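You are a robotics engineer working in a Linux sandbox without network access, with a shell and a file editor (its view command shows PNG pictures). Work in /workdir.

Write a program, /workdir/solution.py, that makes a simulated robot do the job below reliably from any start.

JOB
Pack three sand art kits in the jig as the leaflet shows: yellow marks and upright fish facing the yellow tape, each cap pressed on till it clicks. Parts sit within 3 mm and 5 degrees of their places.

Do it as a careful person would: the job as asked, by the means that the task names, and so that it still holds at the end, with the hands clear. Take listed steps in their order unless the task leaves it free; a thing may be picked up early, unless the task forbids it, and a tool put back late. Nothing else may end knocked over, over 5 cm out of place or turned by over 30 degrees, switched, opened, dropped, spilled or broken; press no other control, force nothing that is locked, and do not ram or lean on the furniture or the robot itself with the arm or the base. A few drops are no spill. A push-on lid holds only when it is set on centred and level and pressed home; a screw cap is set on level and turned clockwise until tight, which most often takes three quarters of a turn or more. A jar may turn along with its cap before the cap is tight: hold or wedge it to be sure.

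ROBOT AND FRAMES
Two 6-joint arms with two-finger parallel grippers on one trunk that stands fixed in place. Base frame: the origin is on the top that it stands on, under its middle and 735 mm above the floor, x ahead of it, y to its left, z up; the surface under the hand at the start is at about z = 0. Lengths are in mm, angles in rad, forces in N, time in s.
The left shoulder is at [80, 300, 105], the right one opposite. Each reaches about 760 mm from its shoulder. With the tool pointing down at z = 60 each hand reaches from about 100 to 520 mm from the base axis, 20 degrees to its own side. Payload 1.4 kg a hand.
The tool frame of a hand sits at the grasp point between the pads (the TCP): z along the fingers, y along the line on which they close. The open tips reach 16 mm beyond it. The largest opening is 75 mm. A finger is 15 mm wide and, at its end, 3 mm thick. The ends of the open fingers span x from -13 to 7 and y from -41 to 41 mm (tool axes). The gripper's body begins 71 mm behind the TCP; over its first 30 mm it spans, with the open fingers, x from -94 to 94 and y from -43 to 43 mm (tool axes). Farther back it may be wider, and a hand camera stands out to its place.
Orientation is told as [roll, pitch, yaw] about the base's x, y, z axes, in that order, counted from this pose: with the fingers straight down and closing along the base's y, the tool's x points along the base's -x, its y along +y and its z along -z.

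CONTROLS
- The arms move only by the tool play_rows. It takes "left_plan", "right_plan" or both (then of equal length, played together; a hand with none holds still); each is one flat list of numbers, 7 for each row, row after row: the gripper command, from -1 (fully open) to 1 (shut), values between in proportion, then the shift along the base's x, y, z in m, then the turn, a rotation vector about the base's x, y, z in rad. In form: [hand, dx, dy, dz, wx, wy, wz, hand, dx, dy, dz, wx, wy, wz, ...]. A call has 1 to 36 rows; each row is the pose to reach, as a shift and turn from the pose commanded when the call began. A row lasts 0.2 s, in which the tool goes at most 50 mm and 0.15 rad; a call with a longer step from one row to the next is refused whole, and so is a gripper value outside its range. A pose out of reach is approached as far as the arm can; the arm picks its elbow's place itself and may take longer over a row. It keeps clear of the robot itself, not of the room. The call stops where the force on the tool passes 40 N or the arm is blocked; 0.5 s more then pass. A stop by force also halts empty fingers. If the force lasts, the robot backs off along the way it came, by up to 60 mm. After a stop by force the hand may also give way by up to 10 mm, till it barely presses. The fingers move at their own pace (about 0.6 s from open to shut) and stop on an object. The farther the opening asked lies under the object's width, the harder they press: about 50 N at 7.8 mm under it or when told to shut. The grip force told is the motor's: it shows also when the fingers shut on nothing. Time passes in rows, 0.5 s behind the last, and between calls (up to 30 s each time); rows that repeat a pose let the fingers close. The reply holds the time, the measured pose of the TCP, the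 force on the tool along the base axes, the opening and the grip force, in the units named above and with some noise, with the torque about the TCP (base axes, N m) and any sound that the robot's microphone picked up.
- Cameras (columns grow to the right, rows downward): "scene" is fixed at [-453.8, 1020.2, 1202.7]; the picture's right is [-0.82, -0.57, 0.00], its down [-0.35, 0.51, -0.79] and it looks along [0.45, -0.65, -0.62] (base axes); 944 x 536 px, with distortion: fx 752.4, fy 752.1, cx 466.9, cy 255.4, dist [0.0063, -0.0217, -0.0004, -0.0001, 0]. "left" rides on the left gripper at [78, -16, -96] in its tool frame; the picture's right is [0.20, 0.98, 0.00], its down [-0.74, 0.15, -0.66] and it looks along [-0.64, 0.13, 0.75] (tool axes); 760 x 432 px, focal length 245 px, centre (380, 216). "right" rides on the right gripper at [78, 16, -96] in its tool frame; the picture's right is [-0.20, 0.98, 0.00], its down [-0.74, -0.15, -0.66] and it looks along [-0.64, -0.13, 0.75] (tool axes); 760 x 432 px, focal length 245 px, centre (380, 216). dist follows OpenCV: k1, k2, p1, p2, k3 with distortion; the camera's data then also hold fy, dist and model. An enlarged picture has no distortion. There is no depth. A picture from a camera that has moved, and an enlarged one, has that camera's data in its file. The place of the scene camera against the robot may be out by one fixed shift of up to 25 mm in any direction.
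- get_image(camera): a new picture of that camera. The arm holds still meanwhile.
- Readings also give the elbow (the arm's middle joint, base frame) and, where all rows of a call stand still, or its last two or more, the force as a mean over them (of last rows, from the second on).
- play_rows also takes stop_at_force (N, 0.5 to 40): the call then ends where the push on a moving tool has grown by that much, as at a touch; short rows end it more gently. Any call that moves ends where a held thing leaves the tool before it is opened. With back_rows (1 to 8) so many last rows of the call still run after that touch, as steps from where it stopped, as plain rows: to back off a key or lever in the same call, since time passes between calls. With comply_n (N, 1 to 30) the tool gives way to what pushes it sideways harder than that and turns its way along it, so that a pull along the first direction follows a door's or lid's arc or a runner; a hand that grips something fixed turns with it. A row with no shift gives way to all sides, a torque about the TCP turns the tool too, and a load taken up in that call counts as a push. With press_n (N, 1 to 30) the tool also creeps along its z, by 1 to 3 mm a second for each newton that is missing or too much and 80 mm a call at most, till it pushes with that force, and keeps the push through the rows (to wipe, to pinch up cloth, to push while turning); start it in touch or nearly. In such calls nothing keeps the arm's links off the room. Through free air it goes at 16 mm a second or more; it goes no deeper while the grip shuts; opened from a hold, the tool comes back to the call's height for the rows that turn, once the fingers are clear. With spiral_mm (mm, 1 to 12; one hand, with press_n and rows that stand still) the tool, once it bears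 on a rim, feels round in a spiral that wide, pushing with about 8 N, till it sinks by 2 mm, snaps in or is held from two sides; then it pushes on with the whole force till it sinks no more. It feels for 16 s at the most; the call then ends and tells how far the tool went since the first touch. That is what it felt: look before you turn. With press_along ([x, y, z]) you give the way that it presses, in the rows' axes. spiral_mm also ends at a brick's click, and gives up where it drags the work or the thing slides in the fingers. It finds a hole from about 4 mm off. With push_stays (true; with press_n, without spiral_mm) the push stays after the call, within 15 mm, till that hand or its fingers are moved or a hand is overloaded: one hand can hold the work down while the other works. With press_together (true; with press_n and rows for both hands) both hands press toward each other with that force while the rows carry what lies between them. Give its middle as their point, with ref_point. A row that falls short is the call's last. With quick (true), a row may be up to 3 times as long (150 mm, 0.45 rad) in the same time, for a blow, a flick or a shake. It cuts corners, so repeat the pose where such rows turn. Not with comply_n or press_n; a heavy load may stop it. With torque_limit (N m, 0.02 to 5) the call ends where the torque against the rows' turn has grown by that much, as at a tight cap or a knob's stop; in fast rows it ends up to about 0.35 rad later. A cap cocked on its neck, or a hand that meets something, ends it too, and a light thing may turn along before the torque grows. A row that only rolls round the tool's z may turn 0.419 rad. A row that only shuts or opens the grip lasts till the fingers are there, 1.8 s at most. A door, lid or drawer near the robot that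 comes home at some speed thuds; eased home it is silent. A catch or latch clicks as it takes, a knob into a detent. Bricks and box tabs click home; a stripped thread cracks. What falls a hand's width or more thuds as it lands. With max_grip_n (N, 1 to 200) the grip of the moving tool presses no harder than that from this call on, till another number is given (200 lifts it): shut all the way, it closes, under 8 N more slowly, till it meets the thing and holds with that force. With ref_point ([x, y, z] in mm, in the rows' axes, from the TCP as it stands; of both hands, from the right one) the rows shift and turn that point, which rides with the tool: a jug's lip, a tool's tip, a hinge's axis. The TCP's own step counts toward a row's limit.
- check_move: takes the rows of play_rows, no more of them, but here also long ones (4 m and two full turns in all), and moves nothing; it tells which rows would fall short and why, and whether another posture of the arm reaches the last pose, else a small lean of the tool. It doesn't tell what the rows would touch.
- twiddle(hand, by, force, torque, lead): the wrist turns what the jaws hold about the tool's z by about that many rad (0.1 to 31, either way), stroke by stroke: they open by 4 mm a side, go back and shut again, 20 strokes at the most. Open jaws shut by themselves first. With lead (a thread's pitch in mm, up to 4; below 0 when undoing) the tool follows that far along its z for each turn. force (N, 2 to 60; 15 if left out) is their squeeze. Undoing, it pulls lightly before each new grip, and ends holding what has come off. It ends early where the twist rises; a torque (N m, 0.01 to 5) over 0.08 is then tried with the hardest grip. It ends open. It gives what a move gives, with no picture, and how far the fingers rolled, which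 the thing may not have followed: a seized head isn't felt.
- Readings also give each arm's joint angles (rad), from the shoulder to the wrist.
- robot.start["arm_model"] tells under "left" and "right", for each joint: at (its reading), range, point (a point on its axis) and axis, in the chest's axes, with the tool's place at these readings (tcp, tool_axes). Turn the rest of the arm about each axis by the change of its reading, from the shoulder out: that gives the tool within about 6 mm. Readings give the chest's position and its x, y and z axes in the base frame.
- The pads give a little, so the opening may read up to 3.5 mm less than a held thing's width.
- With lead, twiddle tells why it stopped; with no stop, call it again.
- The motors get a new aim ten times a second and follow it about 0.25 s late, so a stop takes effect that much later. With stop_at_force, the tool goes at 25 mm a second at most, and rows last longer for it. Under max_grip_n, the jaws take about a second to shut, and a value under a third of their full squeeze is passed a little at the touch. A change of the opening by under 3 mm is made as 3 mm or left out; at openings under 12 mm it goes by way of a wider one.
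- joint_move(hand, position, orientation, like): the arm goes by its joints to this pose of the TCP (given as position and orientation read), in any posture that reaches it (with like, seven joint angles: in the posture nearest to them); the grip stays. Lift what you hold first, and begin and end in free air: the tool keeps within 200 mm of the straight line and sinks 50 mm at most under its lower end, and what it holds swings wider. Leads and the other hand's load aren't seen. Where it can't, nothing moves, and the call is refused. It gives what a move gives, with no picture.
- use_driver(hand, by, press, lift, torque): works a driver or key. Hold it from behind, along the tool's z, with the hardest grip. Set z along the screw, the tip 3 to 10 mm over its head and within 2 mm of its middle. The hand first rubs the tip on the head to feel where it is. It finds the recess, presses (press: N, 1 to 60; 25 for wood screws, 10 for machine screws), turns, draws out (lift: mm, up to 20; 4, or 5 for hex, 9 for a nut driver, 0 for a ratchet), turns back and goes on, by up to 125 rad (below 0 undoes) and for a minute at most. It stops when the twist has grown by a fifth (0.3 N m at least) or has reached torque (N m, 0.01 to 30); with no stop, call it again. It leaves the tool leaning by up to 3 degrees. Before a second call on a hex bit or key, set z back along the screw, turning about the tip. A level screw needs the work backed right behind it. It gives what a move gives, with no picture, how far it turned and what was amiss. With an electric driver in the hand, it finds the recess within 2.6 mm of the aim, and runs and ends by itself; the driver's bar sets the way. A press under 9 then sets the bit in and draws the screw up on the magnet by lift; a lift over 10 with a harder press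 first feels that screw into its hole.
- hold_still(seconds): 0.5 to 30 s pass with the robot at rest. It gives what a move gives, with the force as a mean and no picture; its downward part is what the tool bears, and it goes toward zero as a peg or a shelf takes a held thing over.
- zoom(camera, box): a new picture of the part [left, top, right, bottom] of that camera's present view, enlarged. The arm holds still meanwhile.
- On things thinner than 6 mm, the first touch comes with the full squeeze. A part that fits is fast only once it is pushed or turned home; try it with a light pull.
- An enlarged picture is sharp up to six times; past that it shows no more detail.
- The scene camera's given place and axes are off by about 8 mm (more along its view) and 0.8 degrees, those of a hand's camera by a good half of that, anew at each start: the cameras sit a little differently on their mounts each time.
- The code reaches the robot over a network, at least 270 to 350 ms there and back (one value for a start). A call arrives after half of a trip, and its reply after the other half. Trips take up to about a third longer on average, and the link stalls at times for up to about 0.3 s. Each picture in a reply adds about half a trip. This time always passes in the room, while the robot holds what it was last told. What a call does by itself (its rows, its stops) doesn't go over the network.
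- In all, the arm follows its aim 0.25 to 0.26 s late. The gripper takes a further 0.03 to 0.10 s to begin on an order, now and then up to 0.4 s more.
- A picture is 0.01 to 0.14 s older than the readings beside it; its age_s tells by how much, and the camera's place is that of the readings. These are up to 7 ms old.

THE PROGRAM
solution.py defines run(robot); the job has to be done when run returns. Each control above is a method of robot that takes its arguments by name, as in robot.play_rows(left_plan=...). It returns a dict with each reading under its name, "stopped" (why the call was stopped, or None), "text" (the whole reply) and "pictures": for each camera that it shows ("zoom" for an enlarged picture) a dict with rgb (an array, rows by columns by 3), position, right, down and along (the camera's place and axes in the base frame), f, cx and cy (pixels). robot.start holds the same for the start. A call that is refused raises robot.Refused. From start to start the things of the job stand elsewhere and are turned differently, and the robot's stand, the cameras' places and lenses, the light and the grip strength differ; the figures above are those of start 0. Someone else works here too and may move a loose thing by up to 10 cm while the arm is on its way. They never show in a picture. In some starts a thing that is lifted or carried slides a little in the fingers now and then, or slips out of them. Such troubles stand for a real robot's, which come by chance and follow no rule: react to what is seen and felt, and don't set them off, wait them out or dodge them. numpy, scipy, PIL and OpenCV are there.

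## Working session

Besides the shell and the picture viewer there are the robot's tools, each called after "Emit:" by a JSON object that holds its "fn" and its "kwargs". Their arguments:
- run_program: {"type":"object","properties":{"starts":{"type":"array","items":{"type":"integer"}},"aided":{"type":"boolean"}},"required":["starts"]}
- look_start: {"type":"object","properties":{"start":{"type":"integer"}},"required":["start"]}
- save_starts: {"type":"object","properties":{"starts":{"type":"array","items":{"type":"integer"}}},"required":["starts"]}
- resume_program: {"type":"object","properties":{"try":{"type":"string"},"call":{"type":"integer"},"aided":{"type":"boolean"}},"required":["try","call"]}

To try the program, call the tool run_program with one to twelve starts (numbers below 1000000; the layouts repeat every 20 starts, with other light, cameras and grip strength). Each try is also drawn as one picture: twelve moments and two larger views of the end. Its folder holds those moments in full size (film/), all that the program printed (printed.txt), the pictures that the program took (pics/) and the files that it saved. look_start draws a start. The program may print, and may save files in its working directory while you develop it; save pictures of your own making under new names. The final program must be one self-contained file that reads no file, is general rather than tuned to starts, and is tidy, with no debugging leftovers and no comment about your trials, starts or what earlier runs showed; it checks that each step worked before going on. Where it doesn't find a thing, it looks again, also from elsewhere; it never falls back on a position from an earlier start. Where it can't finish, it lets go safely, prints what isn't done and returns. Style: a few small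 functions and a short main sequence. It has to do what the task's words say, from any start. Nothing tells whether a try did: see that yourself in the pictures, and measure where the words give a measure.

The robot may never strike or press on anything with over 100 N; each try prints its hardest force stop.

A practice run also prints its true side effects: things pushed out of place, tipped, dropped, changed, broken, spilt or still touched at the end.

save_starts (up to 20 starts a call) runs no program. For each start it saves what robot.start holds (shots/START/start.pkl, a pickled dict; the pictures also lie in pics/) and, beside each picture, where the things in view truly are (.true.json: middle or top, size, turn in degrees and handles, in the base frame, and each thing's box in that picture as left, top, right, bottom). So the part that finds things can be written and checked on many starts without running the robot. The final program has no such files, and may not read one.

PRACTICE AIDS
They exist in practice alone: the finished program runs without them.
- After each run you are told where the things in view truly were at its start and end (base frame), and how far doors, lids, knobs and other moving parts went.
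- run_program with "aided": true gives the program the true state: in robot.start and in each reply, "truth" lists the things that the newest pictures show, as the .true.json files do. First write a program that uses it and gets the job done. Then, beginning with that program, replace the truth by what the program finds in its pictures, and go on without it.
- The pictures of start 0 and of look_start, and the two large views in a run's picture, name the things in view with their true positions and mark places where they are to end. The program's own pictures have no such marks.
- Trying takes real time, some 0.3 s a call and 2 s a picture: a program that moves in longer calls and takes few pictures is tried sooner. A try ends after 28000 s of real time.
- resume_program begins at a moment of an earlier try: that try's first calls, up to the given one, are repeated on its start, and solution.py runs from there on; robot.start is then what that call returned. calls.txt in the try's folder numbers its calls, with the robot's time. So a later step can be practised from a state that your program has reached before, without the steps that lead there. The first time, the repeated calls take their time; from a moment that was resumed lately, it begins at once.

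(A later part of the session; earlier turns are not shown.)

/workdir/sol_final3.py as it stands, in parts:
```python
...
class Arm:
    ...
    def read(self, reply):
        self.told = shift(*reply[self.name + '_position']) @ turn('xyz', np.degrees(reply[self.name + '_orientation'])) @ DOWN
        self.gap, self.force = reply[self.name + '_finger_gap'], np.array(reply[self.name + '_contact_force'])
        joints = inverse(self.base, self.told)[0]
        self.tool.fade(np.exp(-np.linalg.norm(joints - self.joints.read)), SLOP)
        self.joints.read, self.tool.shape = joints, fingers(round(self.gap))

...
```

```bash
cd /workdir && sed -n 1480,1770p solution.py; grep -nE "open\(|import os|pickle|truth|\.save|imwrite|print\(" solution.py
```

```text
class Insertion:
    """Puts the part that an arm holds into a seat, while the other hand's camera watches."""

    def __init__(self, cell, arm, seat, spin):
        self.cell, self.arm, self.watcher, self.seat, self.spin, self.offset = cell, arm, arm.other(), seat, spin, HERE
        self.part, self.kind, self.grasp, _ = arm.hold
        self.deepest = self.kind.sink(seat.depth)[self.grasp]
        for self.tilt in np.linspace(0, self.kind.tilt, 4):
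            if arm.solve(self.goal(-HOVER - 8))[1] > 0.08:
                break

    def goal(self, sink):
        pose = self.seat.parent.world() @ self.seat.local @ self.spin @ self.offset
        return entry(self.arm, pose, self.seat.depth, sink, self.tilt) @ inv(self.part.local)

    def approach(self):
        self.watcher.park()
        self.arm.reach(self.goal(-HOVER - 25), self.goal(-HOVER - 12), self.goal(-HOVER))
        self.cell.observe(self.cell.look(self.arm), self.seat.parent)
        watch(self.cell, self.watcher, self.arm, corners(self.part, high=0).mean(0))
        self.line_up(-HOVER)

    def line_up(self, sink):
        """Holds the part over the seat and finds with both cameras how the two lie to each other."""
        self.arm.slide(self.goal(sink), pace=8)
        self.seat.parent.loosen(level_doubt(self.seat.parent.world(), 0.2, 0.1))
        foot, seen = corners(self.part, high=50), False
        for arm in (self.watcher, self.arm):
            view = arm.camera.picture(np.vstack([foot, foot - UP * 40]))
            seen |= self.cell.observe(view, self.seat.parent)
            if arm is self.watcher:
                self.cell.track(view, self.part, slip(self.part))
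            else:
                self.cell.observe(view, self.part)
        if not seen:
            raise Setback(f'the place for a {self.kind.name} is not where it was')

    def lower(self):
        """Lowers the part step by step and tells whether it went in; if it is held up, it is raised again."""
        sinks = [sink for sink in (-4, 0, 9, 19, 31, 45) if sink < self.deepest - 4] + [self.deepest]
        for step, sink in enumerate(sinks):
            self.arm.slide(self.goal(sink), pace=4)
            lag = ((self.arm.tool.world() - self.goal(sink)) @ self.part.local)[2, 3]
            if lag > 6.5:
                self.arm.push(UP * 3 - self.arm.lead, 4)
                self.arm.slide(*[self.goal(above) for above in sinks[step::-1] if above < sink - lag - 5], self.goal(-HOVER), pace=6)
                return False
        self.arm.relax()
        return True

    def release(self):
        """Lets the part sink to the bottom of its seat; what stays in plain view is looked at straight away."""
        self.part.settle(self.seat)
        if self.seat.depth > 50:
            return let_go(self.arm, shift(*self.arm.tool.world()[2, :3] * 10))
        let_go(self.arm)
        if not any(seated(self.cell, arm.camera.picture(corners(self.part)), self.part) for arm in (self.watcher, self.arm)):
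            self.part.lose()
            raise Setback(f'a {self.kind.name} is not in its place')

    def run(self):
        snaps = self.cell.snaps
        self.approach()
        for _ in range(4):
            self.arm.lead = np.zeros(3)
            self.line_up(-8)
            if self.lower():
                self.release()
                self.part.home = self.kind is CAPS and self.cell.snaps > snaps
                return
            self.offset = twist(RNG.normal(size=6) * (1, 0.7, 0, 0, 0, 0.012))
        raise Setback(f'a {self.kind.name} would not go in')


def inspect(cell, part):
    """Looks at the top of a case from its front to see that a part is in it, since an empty slot is as white
    as the rim.  Gives the view that shows the part, or None if neither hand gets such a view."""
    case, empty = part.parent, False
    for arm in cell.arms[::1 if case.world()[1, 1] < 0 else -1] * 2:
        mouth = case.world() @ part.seat.local @ shift(z=part.seat.depth)
        arm.other().park()
        arm.aim_at(mouth[:3, 3], 270, [0.7 * (UP - mouth[:3, 1])])
        cell.look(arm)
        view = arm.camera.picture(corners(case, low=70))
        _, back, up = (inv(mouth) @ view.camera.world())[:3, 3]
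        if cell.observe(view, case) and -back > 0.5 * up:
            seated(cell, view, part)
            rim = np.median(hues(view, case.world(), (-2, 18, -8, 1), 108), 0)
            slot = hues(view, case.world() @ part.seat.local, part.shape.bounds[:2], part.seat.depth)
            empty = np.percentile(np.linalg.norm(slot - rim, axis=1), 90) < 0.11
            if not empty:
                return view
    if empty:
        part.lose()
        raise Setback('a part is not in its case')


def poise(cell, thing, point, sides, gap):
    """Brings the fingertips of the better arm, so far apart, to just over a point on top of a thing.
    Gives the arm, and the pose of its tool with the tips' lowest corner at that point."""
    angles = np.array(list(itertools.product(sides, range(-45, 46, 5), (-8, 0, 8))))
    poses = shift(*point) @ np.array([turn('ZYX', row) for row in angles]) @ DOWN @ shift(z=-16)
    scores = []
    for arm in cell.arms:
        joints, margin = arm.solve(shift(z=[[0], [25]]) @ thing.world() @ poses)
        room = cell.obstacles(but=[thing]).clearance(arm, joints[1], hand_balls(arm.side, gap))
        scores.append(np.minimum(margin.min(0) / 0.12, room / 20).clip(max=1) - abs(angles) @ (0, 0.01, 0.04))
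    index, best = np.unravel_index((scores + RNG.normal(size=np.shape(scores)) * 0.02).argmax(), np.shape(scores))
    arm, pose = cell.arms[index], shift(z=6 * abs(poses[best, 2, 0])) @ poses[best]
    arm.other().park()
    arm.set_gap(gap)
    arm.reach(*shift(z=[50, 37, 25]) @ thing.world() @ pose)
    cell.look(arm)
    for rise in (25, 20, 6):
        cell.observe(arm.camera.picture(corners(thing, low=thing.shape.bounds[2, 1] - 50)), thing)
        arm.slide(shift(z=rise) @ thing.world() @ pose, pace=6)
    return arm, thing.world() @ pose


def square_up(cell, strip):
    """Lays a strip flat against the back of its pocket, by pinching its top together with the board behind it,
    and tells whether that took.  The opening shows if the fingers were too low and met the case, or too high."""
    arm, pose = poise(cell, strip.parent, (strip.seat.local[0, 3], 0.8, 108), FACES, 30)
    rise = 1.5
    for _ in range(5):
        arm.slide(shift(z=rise) @ pose, pace=4)
        arm.set_gap(6, 5)
        gap = arm.gap
        arm.set_gap(30)
        if 7.5 < gap < 14:
            break
        rise += 1.5 if gap >= 14 else -1.5
    arm.slide(shift(z=25) @ pose, pace=8)
    return 7.5 < gap < 14


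def press(cell, kind, part):
    """Presses a part home with the fingertips.  On a cap they stand astride the tab, and press till it clicks."""
    gap, force, snaps = (14, 31, cell.snaps) if kind is CAPS else (0, 10, cell.snaps)
    arm, pose = poise(cell, part, (0, 0, kind.shape.boxes[0, 2, 1]), EDGES if kind is BOARDS else FACES, gap)
    arm.lead = np.zeros(3)
    while cell.snaps == snaps and (arm.force[2] < force or arm.lead[2] > -15) and arm.lead[2] > -120:
        arm.push(-UP * (8 if arm.force[2] < 20 else 5), 3)
    arm.relax()
    part.home = cell.snaps > snaps or kind is not CAPS
    arm.slide(shift(z=25) @ pose, pace=8)
    if not part.home:
        part.depth, part.seat = part.depth - part.proud(), None
        raise Setback('a cap did not click')
    part.settle(part.seat)


def finish(cell, kind, part):
    """Sees to it that a part which was let go in its seat is there, straight and all the way down.
    A strip is squared up unless it is seen to be straight."""
    squared = False
    for _ in range(5):
        view = part.seat.depth > 50 and inspect(cell, part)
        if part.proud() >= 3 or (kind is CAPS and not part.home):
            press(cell, kind, part)
        elif kind is STRIPS and (abs(skew(view, part.parent.world() @ part.seat.local)) > 3 if view else not squared):
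            squared = square_up(cell, part)
        else:
            break
    else:
        print(f'A {kind.name} may not sit right in its place.')
    part.home = True


def set_down(cell, arm):
    """Lays the held part on a free spot on the arm's side of the table."""
    part, kind, grasp, _ = arm.hold
    rests = np.array([shift(z=-4) @ pose for pose in tumbled(part.shape).poses])
    spots = twist(RNG.uniform((130, 0, 0, 0, 0, -np.pi), (460, 500, 0, 0, 0, np.pi), (4000, 6)) * (1, arm.side, 1, 1, 1, 1))
    poses = spots @ rests[RNG.integers(len(rests), size=len(spots))] @ inv(part.local)
    joints, margin = arm.solve(shift(z=[[0], [30]]) @ poses)
    room = cell.obstacles(arm).clearance(arm, joints[0], hand_balls(arm.side, kind.gap[grasp]))
    best = np.min([margin.min(0) * 200, arm.gauge()(joints[1]).min(1), room + 15], 0).argmax()
    arm.travel(joints[1, best])
    arm.slide(poses[best], pace=5)
    part.put(None, part.world(), spread(HERE, 3, 3))
    let_go(arm)


# ---------------------------------------------------------------- the job

def plan(cell, kind, seats):
    """The part to be packed next, its seat, the route there, and how the part is to be turned at both ends."""
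    def tables(thing, pose, depth, tilt, but):
        obstacles = cell.obstacles(but=but)
        scores, spins = np.array([ease(arm, kind, pose, depth, obstacles, tilt) for arm in cell.arms]).transpose(1, 0, 2)
        for failed, index, grasp in cell.failures:
            if failed is thing:
                scores[index, grasp] /= 2
        return scores, spins.astype(int)

    holders = [arm for arm in cell.arms if arm.hold]
    if holders:
        parts, taking = [holders[0].hold.part], np.zeros((1, 2, 2, len(kind.pose)), int)
        taking[0, 0, cell.arms.index(holders[0]), holders[0].hold.grasp] = 1
    else:
        parts = [part for part in cell.all(kind.shape) if not part.seat]
        taking = [tables(part, part.world(), part.depth, 0, [part]) for part in parts]
    seats = [seat for seat in seats if not any(thing.seat is seat for thing in cell.things)]
    leaving = [tables(seat, seat.parent.world() @ seat.local, seat.depth, kind.tilt,
                      [part for part in parts if part.parent is seat.parent]) for seat in seats]
    routes = [[best_route(kind, start[0], end[0]) for end in leaving] for start in taking]
    costs = np.minimum([[cost for cost, _ in row] for row in routes], 99)
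    p, s = min(zip(*linear_sum_assignment(costs)), key=lambda pair: costs[pair] - 50 * parts[pair[0]].rides(cell.all(JIG)[0]))
    if costs[p, s] == 99:
        cell.failures.clear()
        raise Setback(f'no {kind.name} can be brought to its place')
    route = routes[p][s][1]
    return parts[p], seats[s], route, kind.turns[[taking[p][1][route[0]], leaving[s][1][route[-1]]]]


def advance(cell, kind, seats):
    """Takes the next step with a part: picks it up, hands it over, puts it in or sees it home."""
    for part in cell.all(kind.shape):
        if part.seat and not part.home:
            return finish(cell, kind, part)
    part, seat, route, spins = plan(cell, kind, seats)
    arm, holds = cell.arms[route[0][0]], any(arm.hold for arm in cell.arms)
    try:
        if not holds:
            arm.other().park()
            pick_up(cell, arm, kind, part, route[0][1], spins[0])
        elif len(route) > 1:
            hand_over(cell, arm, arm.other(), route[1][1])
        else:
            Insertion(cell, arm, seat, spins[1]).run()
    except Setback:
        cell.failures.append((seat if holds else part, *route[-1 if holds else 0]))
        raise


def unpacked(cell, kind):
    return len(POCKETS) - sum(part.home for part in cell.all(kind.shape))


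def pack(cell, kind, seats):
    """Fills the seats with parts of one kind.  For loose parts, and after a setback, the robot first takes stock."""
    setbacks, unsure = 0, any(not part.parent for part in cell.all(kind.shape))
    while unpacked(cell, kind):
        try:
            if unsure:
                take_stock(cell, kind)
            unsure = False
            advance(cell, kind, seats)
        except Setback as trouble:
            setbacks, unsure = setbacks + 1, True
            cell.mistrust += 1
            if setbacks > 12:
                raise
            print(f'Trying again: {trouble}.')


def withdraw(cell):
    """Lays down what is still held, and takes both hands clear."""
    for arm in sorted(cell.arms, key=lambda arm: bool(arm.hold)) * 3:
        with contextlib.suppress(Setback, cell.robot.Refused):
            if arm.hold:
                set_down(cell, arm)
            arm.park()


def run(robot):
    cell = Cell(robot)
    contents = {BOARDS: ((0, 5.6, 2), 106), STRIPS: ((-22, -2.73, 2), 106), STICKS: ((28.05, -2.71, 2), 106),
                CAPS: ((0, 0, 93.6), 14.4)}
    try:
        survey(cell)
        pack(cell, CASES, [Seat(cell.all(JIG)[0], shift(x, 0, 10.5), 29.5) for x in POCKETS])
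        for kind, (place, depth) in contents.items():
            pack(cell, kind, [Seat(case, shift(*place), depth) for case in cell.all(CASE)])
    except (Setback, robot.Refused) as trouble:
        missing = [f'{unpacked(cell, kind)} x {kind.name}' for kind in (CASES, *contents) if unpacked(cell, kind)]
        print(f'Gave up: {trouble}.  Not packed: {", ".join(missing)}.')
    withdraw(cell)
1647:        print(f'A {kind.name} may not sit right in its place.')
1736:            print(f'Trying again: {trouble}.')
1759:        print(f'Gave up: {trouble}.  Not packed: {", ".join(missing)}.')
```

```bash
cd /workdir && cat > /tmp/m.py <<'E'
import numpy as np
R={92:((240,1,-173),dict(case=[(350,14,64,-173),(240,2,64,-173),(131,-12,64,-173)],board=[(130,-17,73,-173),(349,9,73,-173),(242,-5,73,-173)],strip=[(373,20,69,-174),(263,9,69,-173)],stick=[(102,-13,70,0),(322,14,70,0)],cap=[(240,2,129,-173),(131,-12,128,-173),(350,14,128,7)])),
94:((318,174,-150),dict(case=[(413,228,64,-150),(319,174,64,-150),(223,120,64,-150)],board=[(415,222,73,-150),(228,115,73,-150),(321,169,73,-150)],strip=[(338,188,69,-150),(241,135,69,-150),(432,244,69,-150)],stick=[(389,216,70,0),(293,164,70,0),(199,108,70,0)],cap=[(413,228,128,-150),(223,120,128,-149),(319,174,128,30)])),
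95:((251,-104,35),dict(case=[(162,-167,64,35),(252,-104,64,35),(342,-40,64,35)],board=[(339,-35,73,35),(160,-161,73,35),(248,-100,73,35)],cap=[(252,-104,128,35),(162,-167,128,-144),(342,-40,128,-145)])),
96:((245,-53,12),dict(case=[(138,-76,64,12),(353,-29,64,12),(245,-53,64,12)],board=[(245,-46,73,12),(138,-70,73,12),(353,-23,73,12)],cap=[(138,-76,128,-168),(245,-53,128,12),(353,-29,128,-168)])),
97:((238,-22,-10),dict(case=[(130,-2,64,-10),(239,-22,64,-10),(347,-42,64,-10)],board=[(347,-36,73,-10),(131,4,73,-10),(240,-17,73,-11)],cap=[(130,-2,128,-10),(239,-22,128,169),(347,-42,128,170)])),
98:((238,-103,11),dict(case=[(130,-123,64,11),(347,-82,64,11),(238,-104,64,11)],board=[(129,-118,73,11),(346,-76,73,11),(239,-99,73,11)],cap=[(238,-104,128,11),(347,-82,128,-169),(130,-123,128,11)])),
99:((251,-25,172),dict(case=[(361,-40,64,172),(142,-11,64,172),(252,-24,64,172)],board=[(143,-16,73,172),(251,-29,73,172),(362,-45,73,172)],strip=[(165,-12,69,172),(275,-25,69,170),(385,-41,69,172)],stick=[(334,-34,70,0),(115,-4,70,0),(225,-17,70,0)],cap=[(361,-40,128,173),(142,-11,128,-8),(252,-24,128,172)])),
101:((263,152,61),dict(case=[(210,56,64,61),(263,151,64,61),(316,248,64,61)],board=[(259,153,73,61),(311,249,73,61),(205,60,73,61)],cap=[(210,56,128,61),(263,152,129,-118),(316,248,128,-119)]))}
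P=dict(case=(0,0,64),board=(0,5.6,73),strip=(-22,-2.73,69),stick=(28.05,-2.71,70),cap=(0,0,128.3))
for s,((x,y,a),d) in R.items():
    c,n=np.cos(np.radians(a)),np.sin(np.radians(a));w=[0,0]
    for k,v in d.items():
        for px,py,pz,pa in v:
            l=np.array([c*(px-x)+n*(py-y),-n*(px-x)+c*(py-y),pz])-P[k]
            l[0]-=110*round(l[0]/110);m=180 if k=='cap' else 360
            w=np.maximum(w,[np.linalg.norm(l),0 if k=='stick' else abs((pa-a+m/2)%m-m/2)])
    print(s,'worst mm, deg',w.round(1))
E
python /tmp/m.py; cmp solution.py sol_final3.py && python -c "import ast;ast.parse(open('solution.py').read());print('ok')"; for s in 86 87 88 89 90 91 93 100; do echo "$s: $(cat runs/039_start$s/printed.txt)"; done
```

```text
92 worst mm, deg [3. 1.]
94 worst mm, deg [2.7 1. ]
95 worst mm, deg [2.8 1. ]
96 worst mm, deg [2.3 0. ]
97 worst mm, deg [1.4 1. ]
98 worst mm, deg [2.6 0. ]
99 worst mm, deg [3. 2.]
101 worst mm, deg [2. 1.]
ok
86: 
87: 
88: 
89: Trying again: the hands have no place to meet.
90: 
91: 
93: 
100: Trying again: a board has slid in the fingers.
```

```bash
cd /workdir && cat >> /tmp/m.py <<'E'
print()
for s,((x,y,a),d) in R.items():
    c,n=np.cos(np.radians(a)),np.sin(np.radians(a))
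    M=np.array([[c,n,0],[-n,c,0],[0,0,1]])
    cases=np.array(d['case'])[:,:3]
    for k,v in d.items():
        out=[]
        for p in v:
            p=np.array(p[:3],float)
            j=M@(p-(x,y,0))-P[k]; j[0]-=110*round(j[0]/110)
            q=cases[np.linalg.norm(cases[:,:2]-p[:2],axis=1).argmin()]
            l=M@(p-(q[0],q[1],0))-P[k]
            out.append(f'jig {np.linalg.norm(j):.1f} case {np.linalg.norm(l):.1f} {l[:2].round(1)}')
        print(s,k,' | '.join(out))
E
python /tmp/m.py | tail -n +10; ls runs/040_start92; ls runs/040_start92/film | head -20; ls shots/0 2>/dev/null; ls start0/pics
```

```text
92 case jig 0.9 case 0.0 [0. 0.] | jig 1.0 case 0.0 [0. 0.] | jig 0.4 case 0.0 [0. 0.]
92 board jig 1.8 case 1.8 [ 1.6 -0.8] | jig 0.9 case 1.8 [ 1.6 -0.8] | jig 1.4 case 2.0 [-1.1  1.6]
92 strip jig 2.3 case 1.6 [-1.6 -0.4] | jig 3.0 case 2.2 [-1.7 -1.4]
92 stick jig 0.7 case 0.9 [0.9 0.2] | jig 1.0 case 0.7 [-0.3 -0.7]
92 cap jig 1.2 case 0.7 [0. 0.] | jig 0.5 case 0.3 [0. 0.] | jig 1.0 case 0.3 [0. 0.]
94 case jig 1.0 case 0.0 [0. 0.] | jig 1.0 case 0.0 [0. 0.] | jig 1.0 case 0.0 [0. 0.]
94 board jig 2.4 case 1.4 [1.3 0.6] | jig 2.6 case 2.2 [-1.8  1.2] | jig 0.3 case 0.8 [ 0.8 -0.3]
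94 strip jig 2.4 case 1.5 [-1.5  0.1] | jig 2.7 case 1.7 [-1.1 -1.3] | jig 1.9 case 2.9 [-2.5 -1.6]
94 stick jig 1.9 case 1.7 [-1.3  1.1] | jig 1.8 case 1.7 [-0.5 -1.6] | jig 2.0 case 1.7 [-1.3  1.1]
94 cap jig 1.1 case 0.3 [0. 0.] | jig 1.1 case 0.3 [0. 0.] | jig 1.0 case 0.3 [0. 0.]
95 case jig 1.1 case 0.0 [0. 0.] | jig 1.0 case 0.0 [0. 0.] | jig 1.3 case 0.0 [0. 0.]
95 board jig 1.7 case 0.5 [0.4 0.2] | jig 2.8 case 1.9 [1.8 0.5] | jig 0.6 case 1.0 [-1. -0.]
95 cap jig 1.0 case 0.3 [0. 0.] | jig 1.2 case 0.3 [0. 0.] | jig 1.3 case 0.3 [0. 0.]
96 case jig 0.6 case 0.0 [0. 0.] | jig 1.2 case 0.0 [0. 0.] | jig 0.0 case 0.0 [0. 0.]
96 board jig 1.9 case 1.9 [1.5 1.2] | jig 1.8 case 1.3 [1.2 0.3] | jig 2.3 case 1.3 [1.2 0.3]
96 cap jig 0.7 case 0.3 [0. 0.] | jig 0.3 case 0.3 [0. 0.] | jig 1.2 case 0.3 [0. 0.]
97 case jig 1.0 case 0.0 [0. 0.] | jig 1.0 case 0.0 [0. 0.] | jig 1.1 case 0.0 [0. 0.]
97 board jig 0.5 case 1.1 [-1.   0.3] | jig 1.4 case 0.5 [-0.1  0.5] | jig 1.1 case 0.5 [ 0.1 -0.5]
97 cap jig 1.0 case 0.3 [0. 0.] | jig 1.0 case 0.3 [0. 0.] | jig 1.2 case 0.3 [0. 0.]
98 case jig 1.0 case 0.0 [0. 0.] | jig 1.0 case 0.0 [0. 0.] | jig 1.0 case 0.0 [0. 0.]
98 board jig 0.5 case 0.5 [-0.  -0.5] | jig 1.2 case 0.5 [0.2 0.5] | jig 2.6 case 2.1 [ 1.9 -0.9]
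98 cap jig 1.0 case 0.3 [0. 0.] | jig 1.1 case 0.3 [0. 0.] | jig 1.0 case 0.3 [0. 0.]
99 case jig 1.1 case 0.0 [0. 0.] | jig 1.3 case 0.0 [0. 0.] | jig 1.4 case 0.0 [0. 0.]
99 board jig 1.9 case 1.9 [-1.7 -0.8] | jig 1.7 case 0.6 [ 0.3 -0.5] | jig 3.0 case 1.9 [-1.7 -0.8]
99 strip jig 2.1 case 1.1 [-0.9  0.5] | jig 1.9 case 1.1 [-0.9  0.5] | jig 2.9 case 1.9 [-1.9  0.4]
99 stick jig 1.5 case 0.7 [-0.5  0.5] | jig 1.0 case 0.6 [-0.3 -0.5] | jig 2.0 case 0.6 [-0.3 -0.5]
99 cap jig 1.2 case 0.3 [0. 0.] | jig 1.3 case 0.3 [0. 0.] | jig 1.4 case 0.3 [0. 0.]
101 case jig 0.4 case 0.0 [0. 0.] | jig 1.0 case 0.0 [0. 0.] | jig 0.4 case 0.0 [0. 0.]
101 board jig 1.9 case 1.1 [-0.2 -1.1] | jig 2.0 case 1.7 [-1.5 -0.7] | jig 1.5 case 1.3 [1.1 0.7]
101 cap jig 0.5 case 0.3 [0. 0.] | jig 0.7 case 1.2 [0.9 0.5] | jig 0.5 case 0.3 [0. 0.]
calls.txt
film
film.png
pics
printed.txt
solution.py
00_0s.png
01_62s.png
02_117s.png
03_190s.png
04_266s.png
05_369s.png
06_562s.png
07_782s.png
08_964s.png
09_1130s.png
10_1393s.png
11_1549s.png
pics
start.pkl
000_left.json
000_left.png
000_right.json
000_right.png
000_scene.json
000_scene.png
```

```bash
cd /workdir && ls shots | head -3; f=$(ls shots/*/pics/*scene*.true.json | head -1); echo $f; head -c 1200 $f; echo; tail -3 runs/040_start92/calls.txt; tail -2 runs/040_start99/calls.txt; cat src/devtail* 2>/dev/null | head -60; ls
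```

```text
0
1
10
shots/0/pics/000_scene.true.json
{"time_s": 0.0, "things": [{"name": "packing jig", "centre": [253.0, -101.0, 20.0], "size": [335.0, 80.0, 40.0], "yaw": 89.0, "tilt": 0, "foot_top_z": [0.0, 40.0], "box": [438, 241, 547, 343]}, {"name": "clear kit case", "centre": [215.0, 137.0, 65.0], "size": [98.0, 23.0, 108.0], "yaw": -90.0, "tilt": 0, "foot_top_z": [11.0, 119.0], "box": [437, 310, 466, 360]}, {"name": "fish picture board", "centre": [214.0, -375.0, 71.0], "size": [85.0, 2.0, 117.0], "yaw": -90.0, "tilt": 1, "foot_top_z": [12.0, 129.0], "box": [558, 194, 580, 241]}, {"name": "carded sand strip", "centre": [215.0, -458.0, 67.0], "size": [25.0, 6.0, 110.0], "yaw": -90.0, "tilt": 0, "foot_top_z": [12.0, 122.0], "box": [580, 186, 588, 220]}, {"name": "long peeling stick", "centre": [213.0, -509.0, 68.0], "size": [6.0, 6.0, 112.0], "yaw": -90.0, "tilt": 2, "foot_top_z": [12.0, 124.0], "box": [591, 179, 597, 208]}, {"name": "clear kit case", "centre": [295.0, 137.0, 65.0], "size": [98.0, 23.0, 108.0], "yaw": -90.0, "tilt": 0, "foot_top_z": [11.0, 119.0], "box": [402, 297, 436, 355]}, {"name": "fish picture board", "centre": [294.0, -375.0, 71.0], "size": [85.0, 2.0, 117.0], "yaw": -90.0, "tilt": 1, "foot_top_z": [12.0
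851 1542.6 s play_rows
852 1544.0 s play_rows
853 1549.2 s play_rows
796 1497.6 s play_rows
797 1502.6 s play_rows
__pycache__
an1.py
build.sh
chk.py
d1.py
d2.py
d3.py
d4.py
dev.py
devtail.py
dry.py
e1.py
e19.py
e2.py
e20.py
e21.py
e22.py
e3.py
ed.py
ev.py
exp2.py
exp3.py
exp4.py
exp5.py
exp_base.py
f1.py
f2.py
f3.py
feas.py
feas2.py
feas3.py
fin.py
fin2.py
fl.py
fp.py
fq.py
g1.py
g10.py
g11.py
g2.py
g3.py
g4.py
g5.py
g6.py
g7.py
g8.py
g9.py
gd.py
gd2.py
h1.py
h2.py
h3.py
h4.py
ho.py
jt.py
k1.py
kin.py
lg.py
m1.py
m2.py
m3.py
m4.py
m5.py
mem.py
mock.py
mockall.sh
mockr.sh
mv.py
nr.py
nw.py
p1.py
p2.py
p3.py
pic.py
pics
pk.py
pr.py
pres.py
rel.py
rep.py
rows.py
runs
s2.py
sheet.py
shots
sig.py
sl.py
sol_024.py
sol_final1.py
sol_final2.py
sol_final3.py
solution.py
src
src_017
src_018
src_021
src_024
src_final1
src_old
src_pre19
st.py
start0
su.py
sv.py
sv2.py
t1.py
t2.py
t3.py
tr.py
ts.py
v
vt.py
wv.py
x1.py
x2.py
x3.py
x4.py
x5.py
xb.sh
xhead.py
yawtr.py
```

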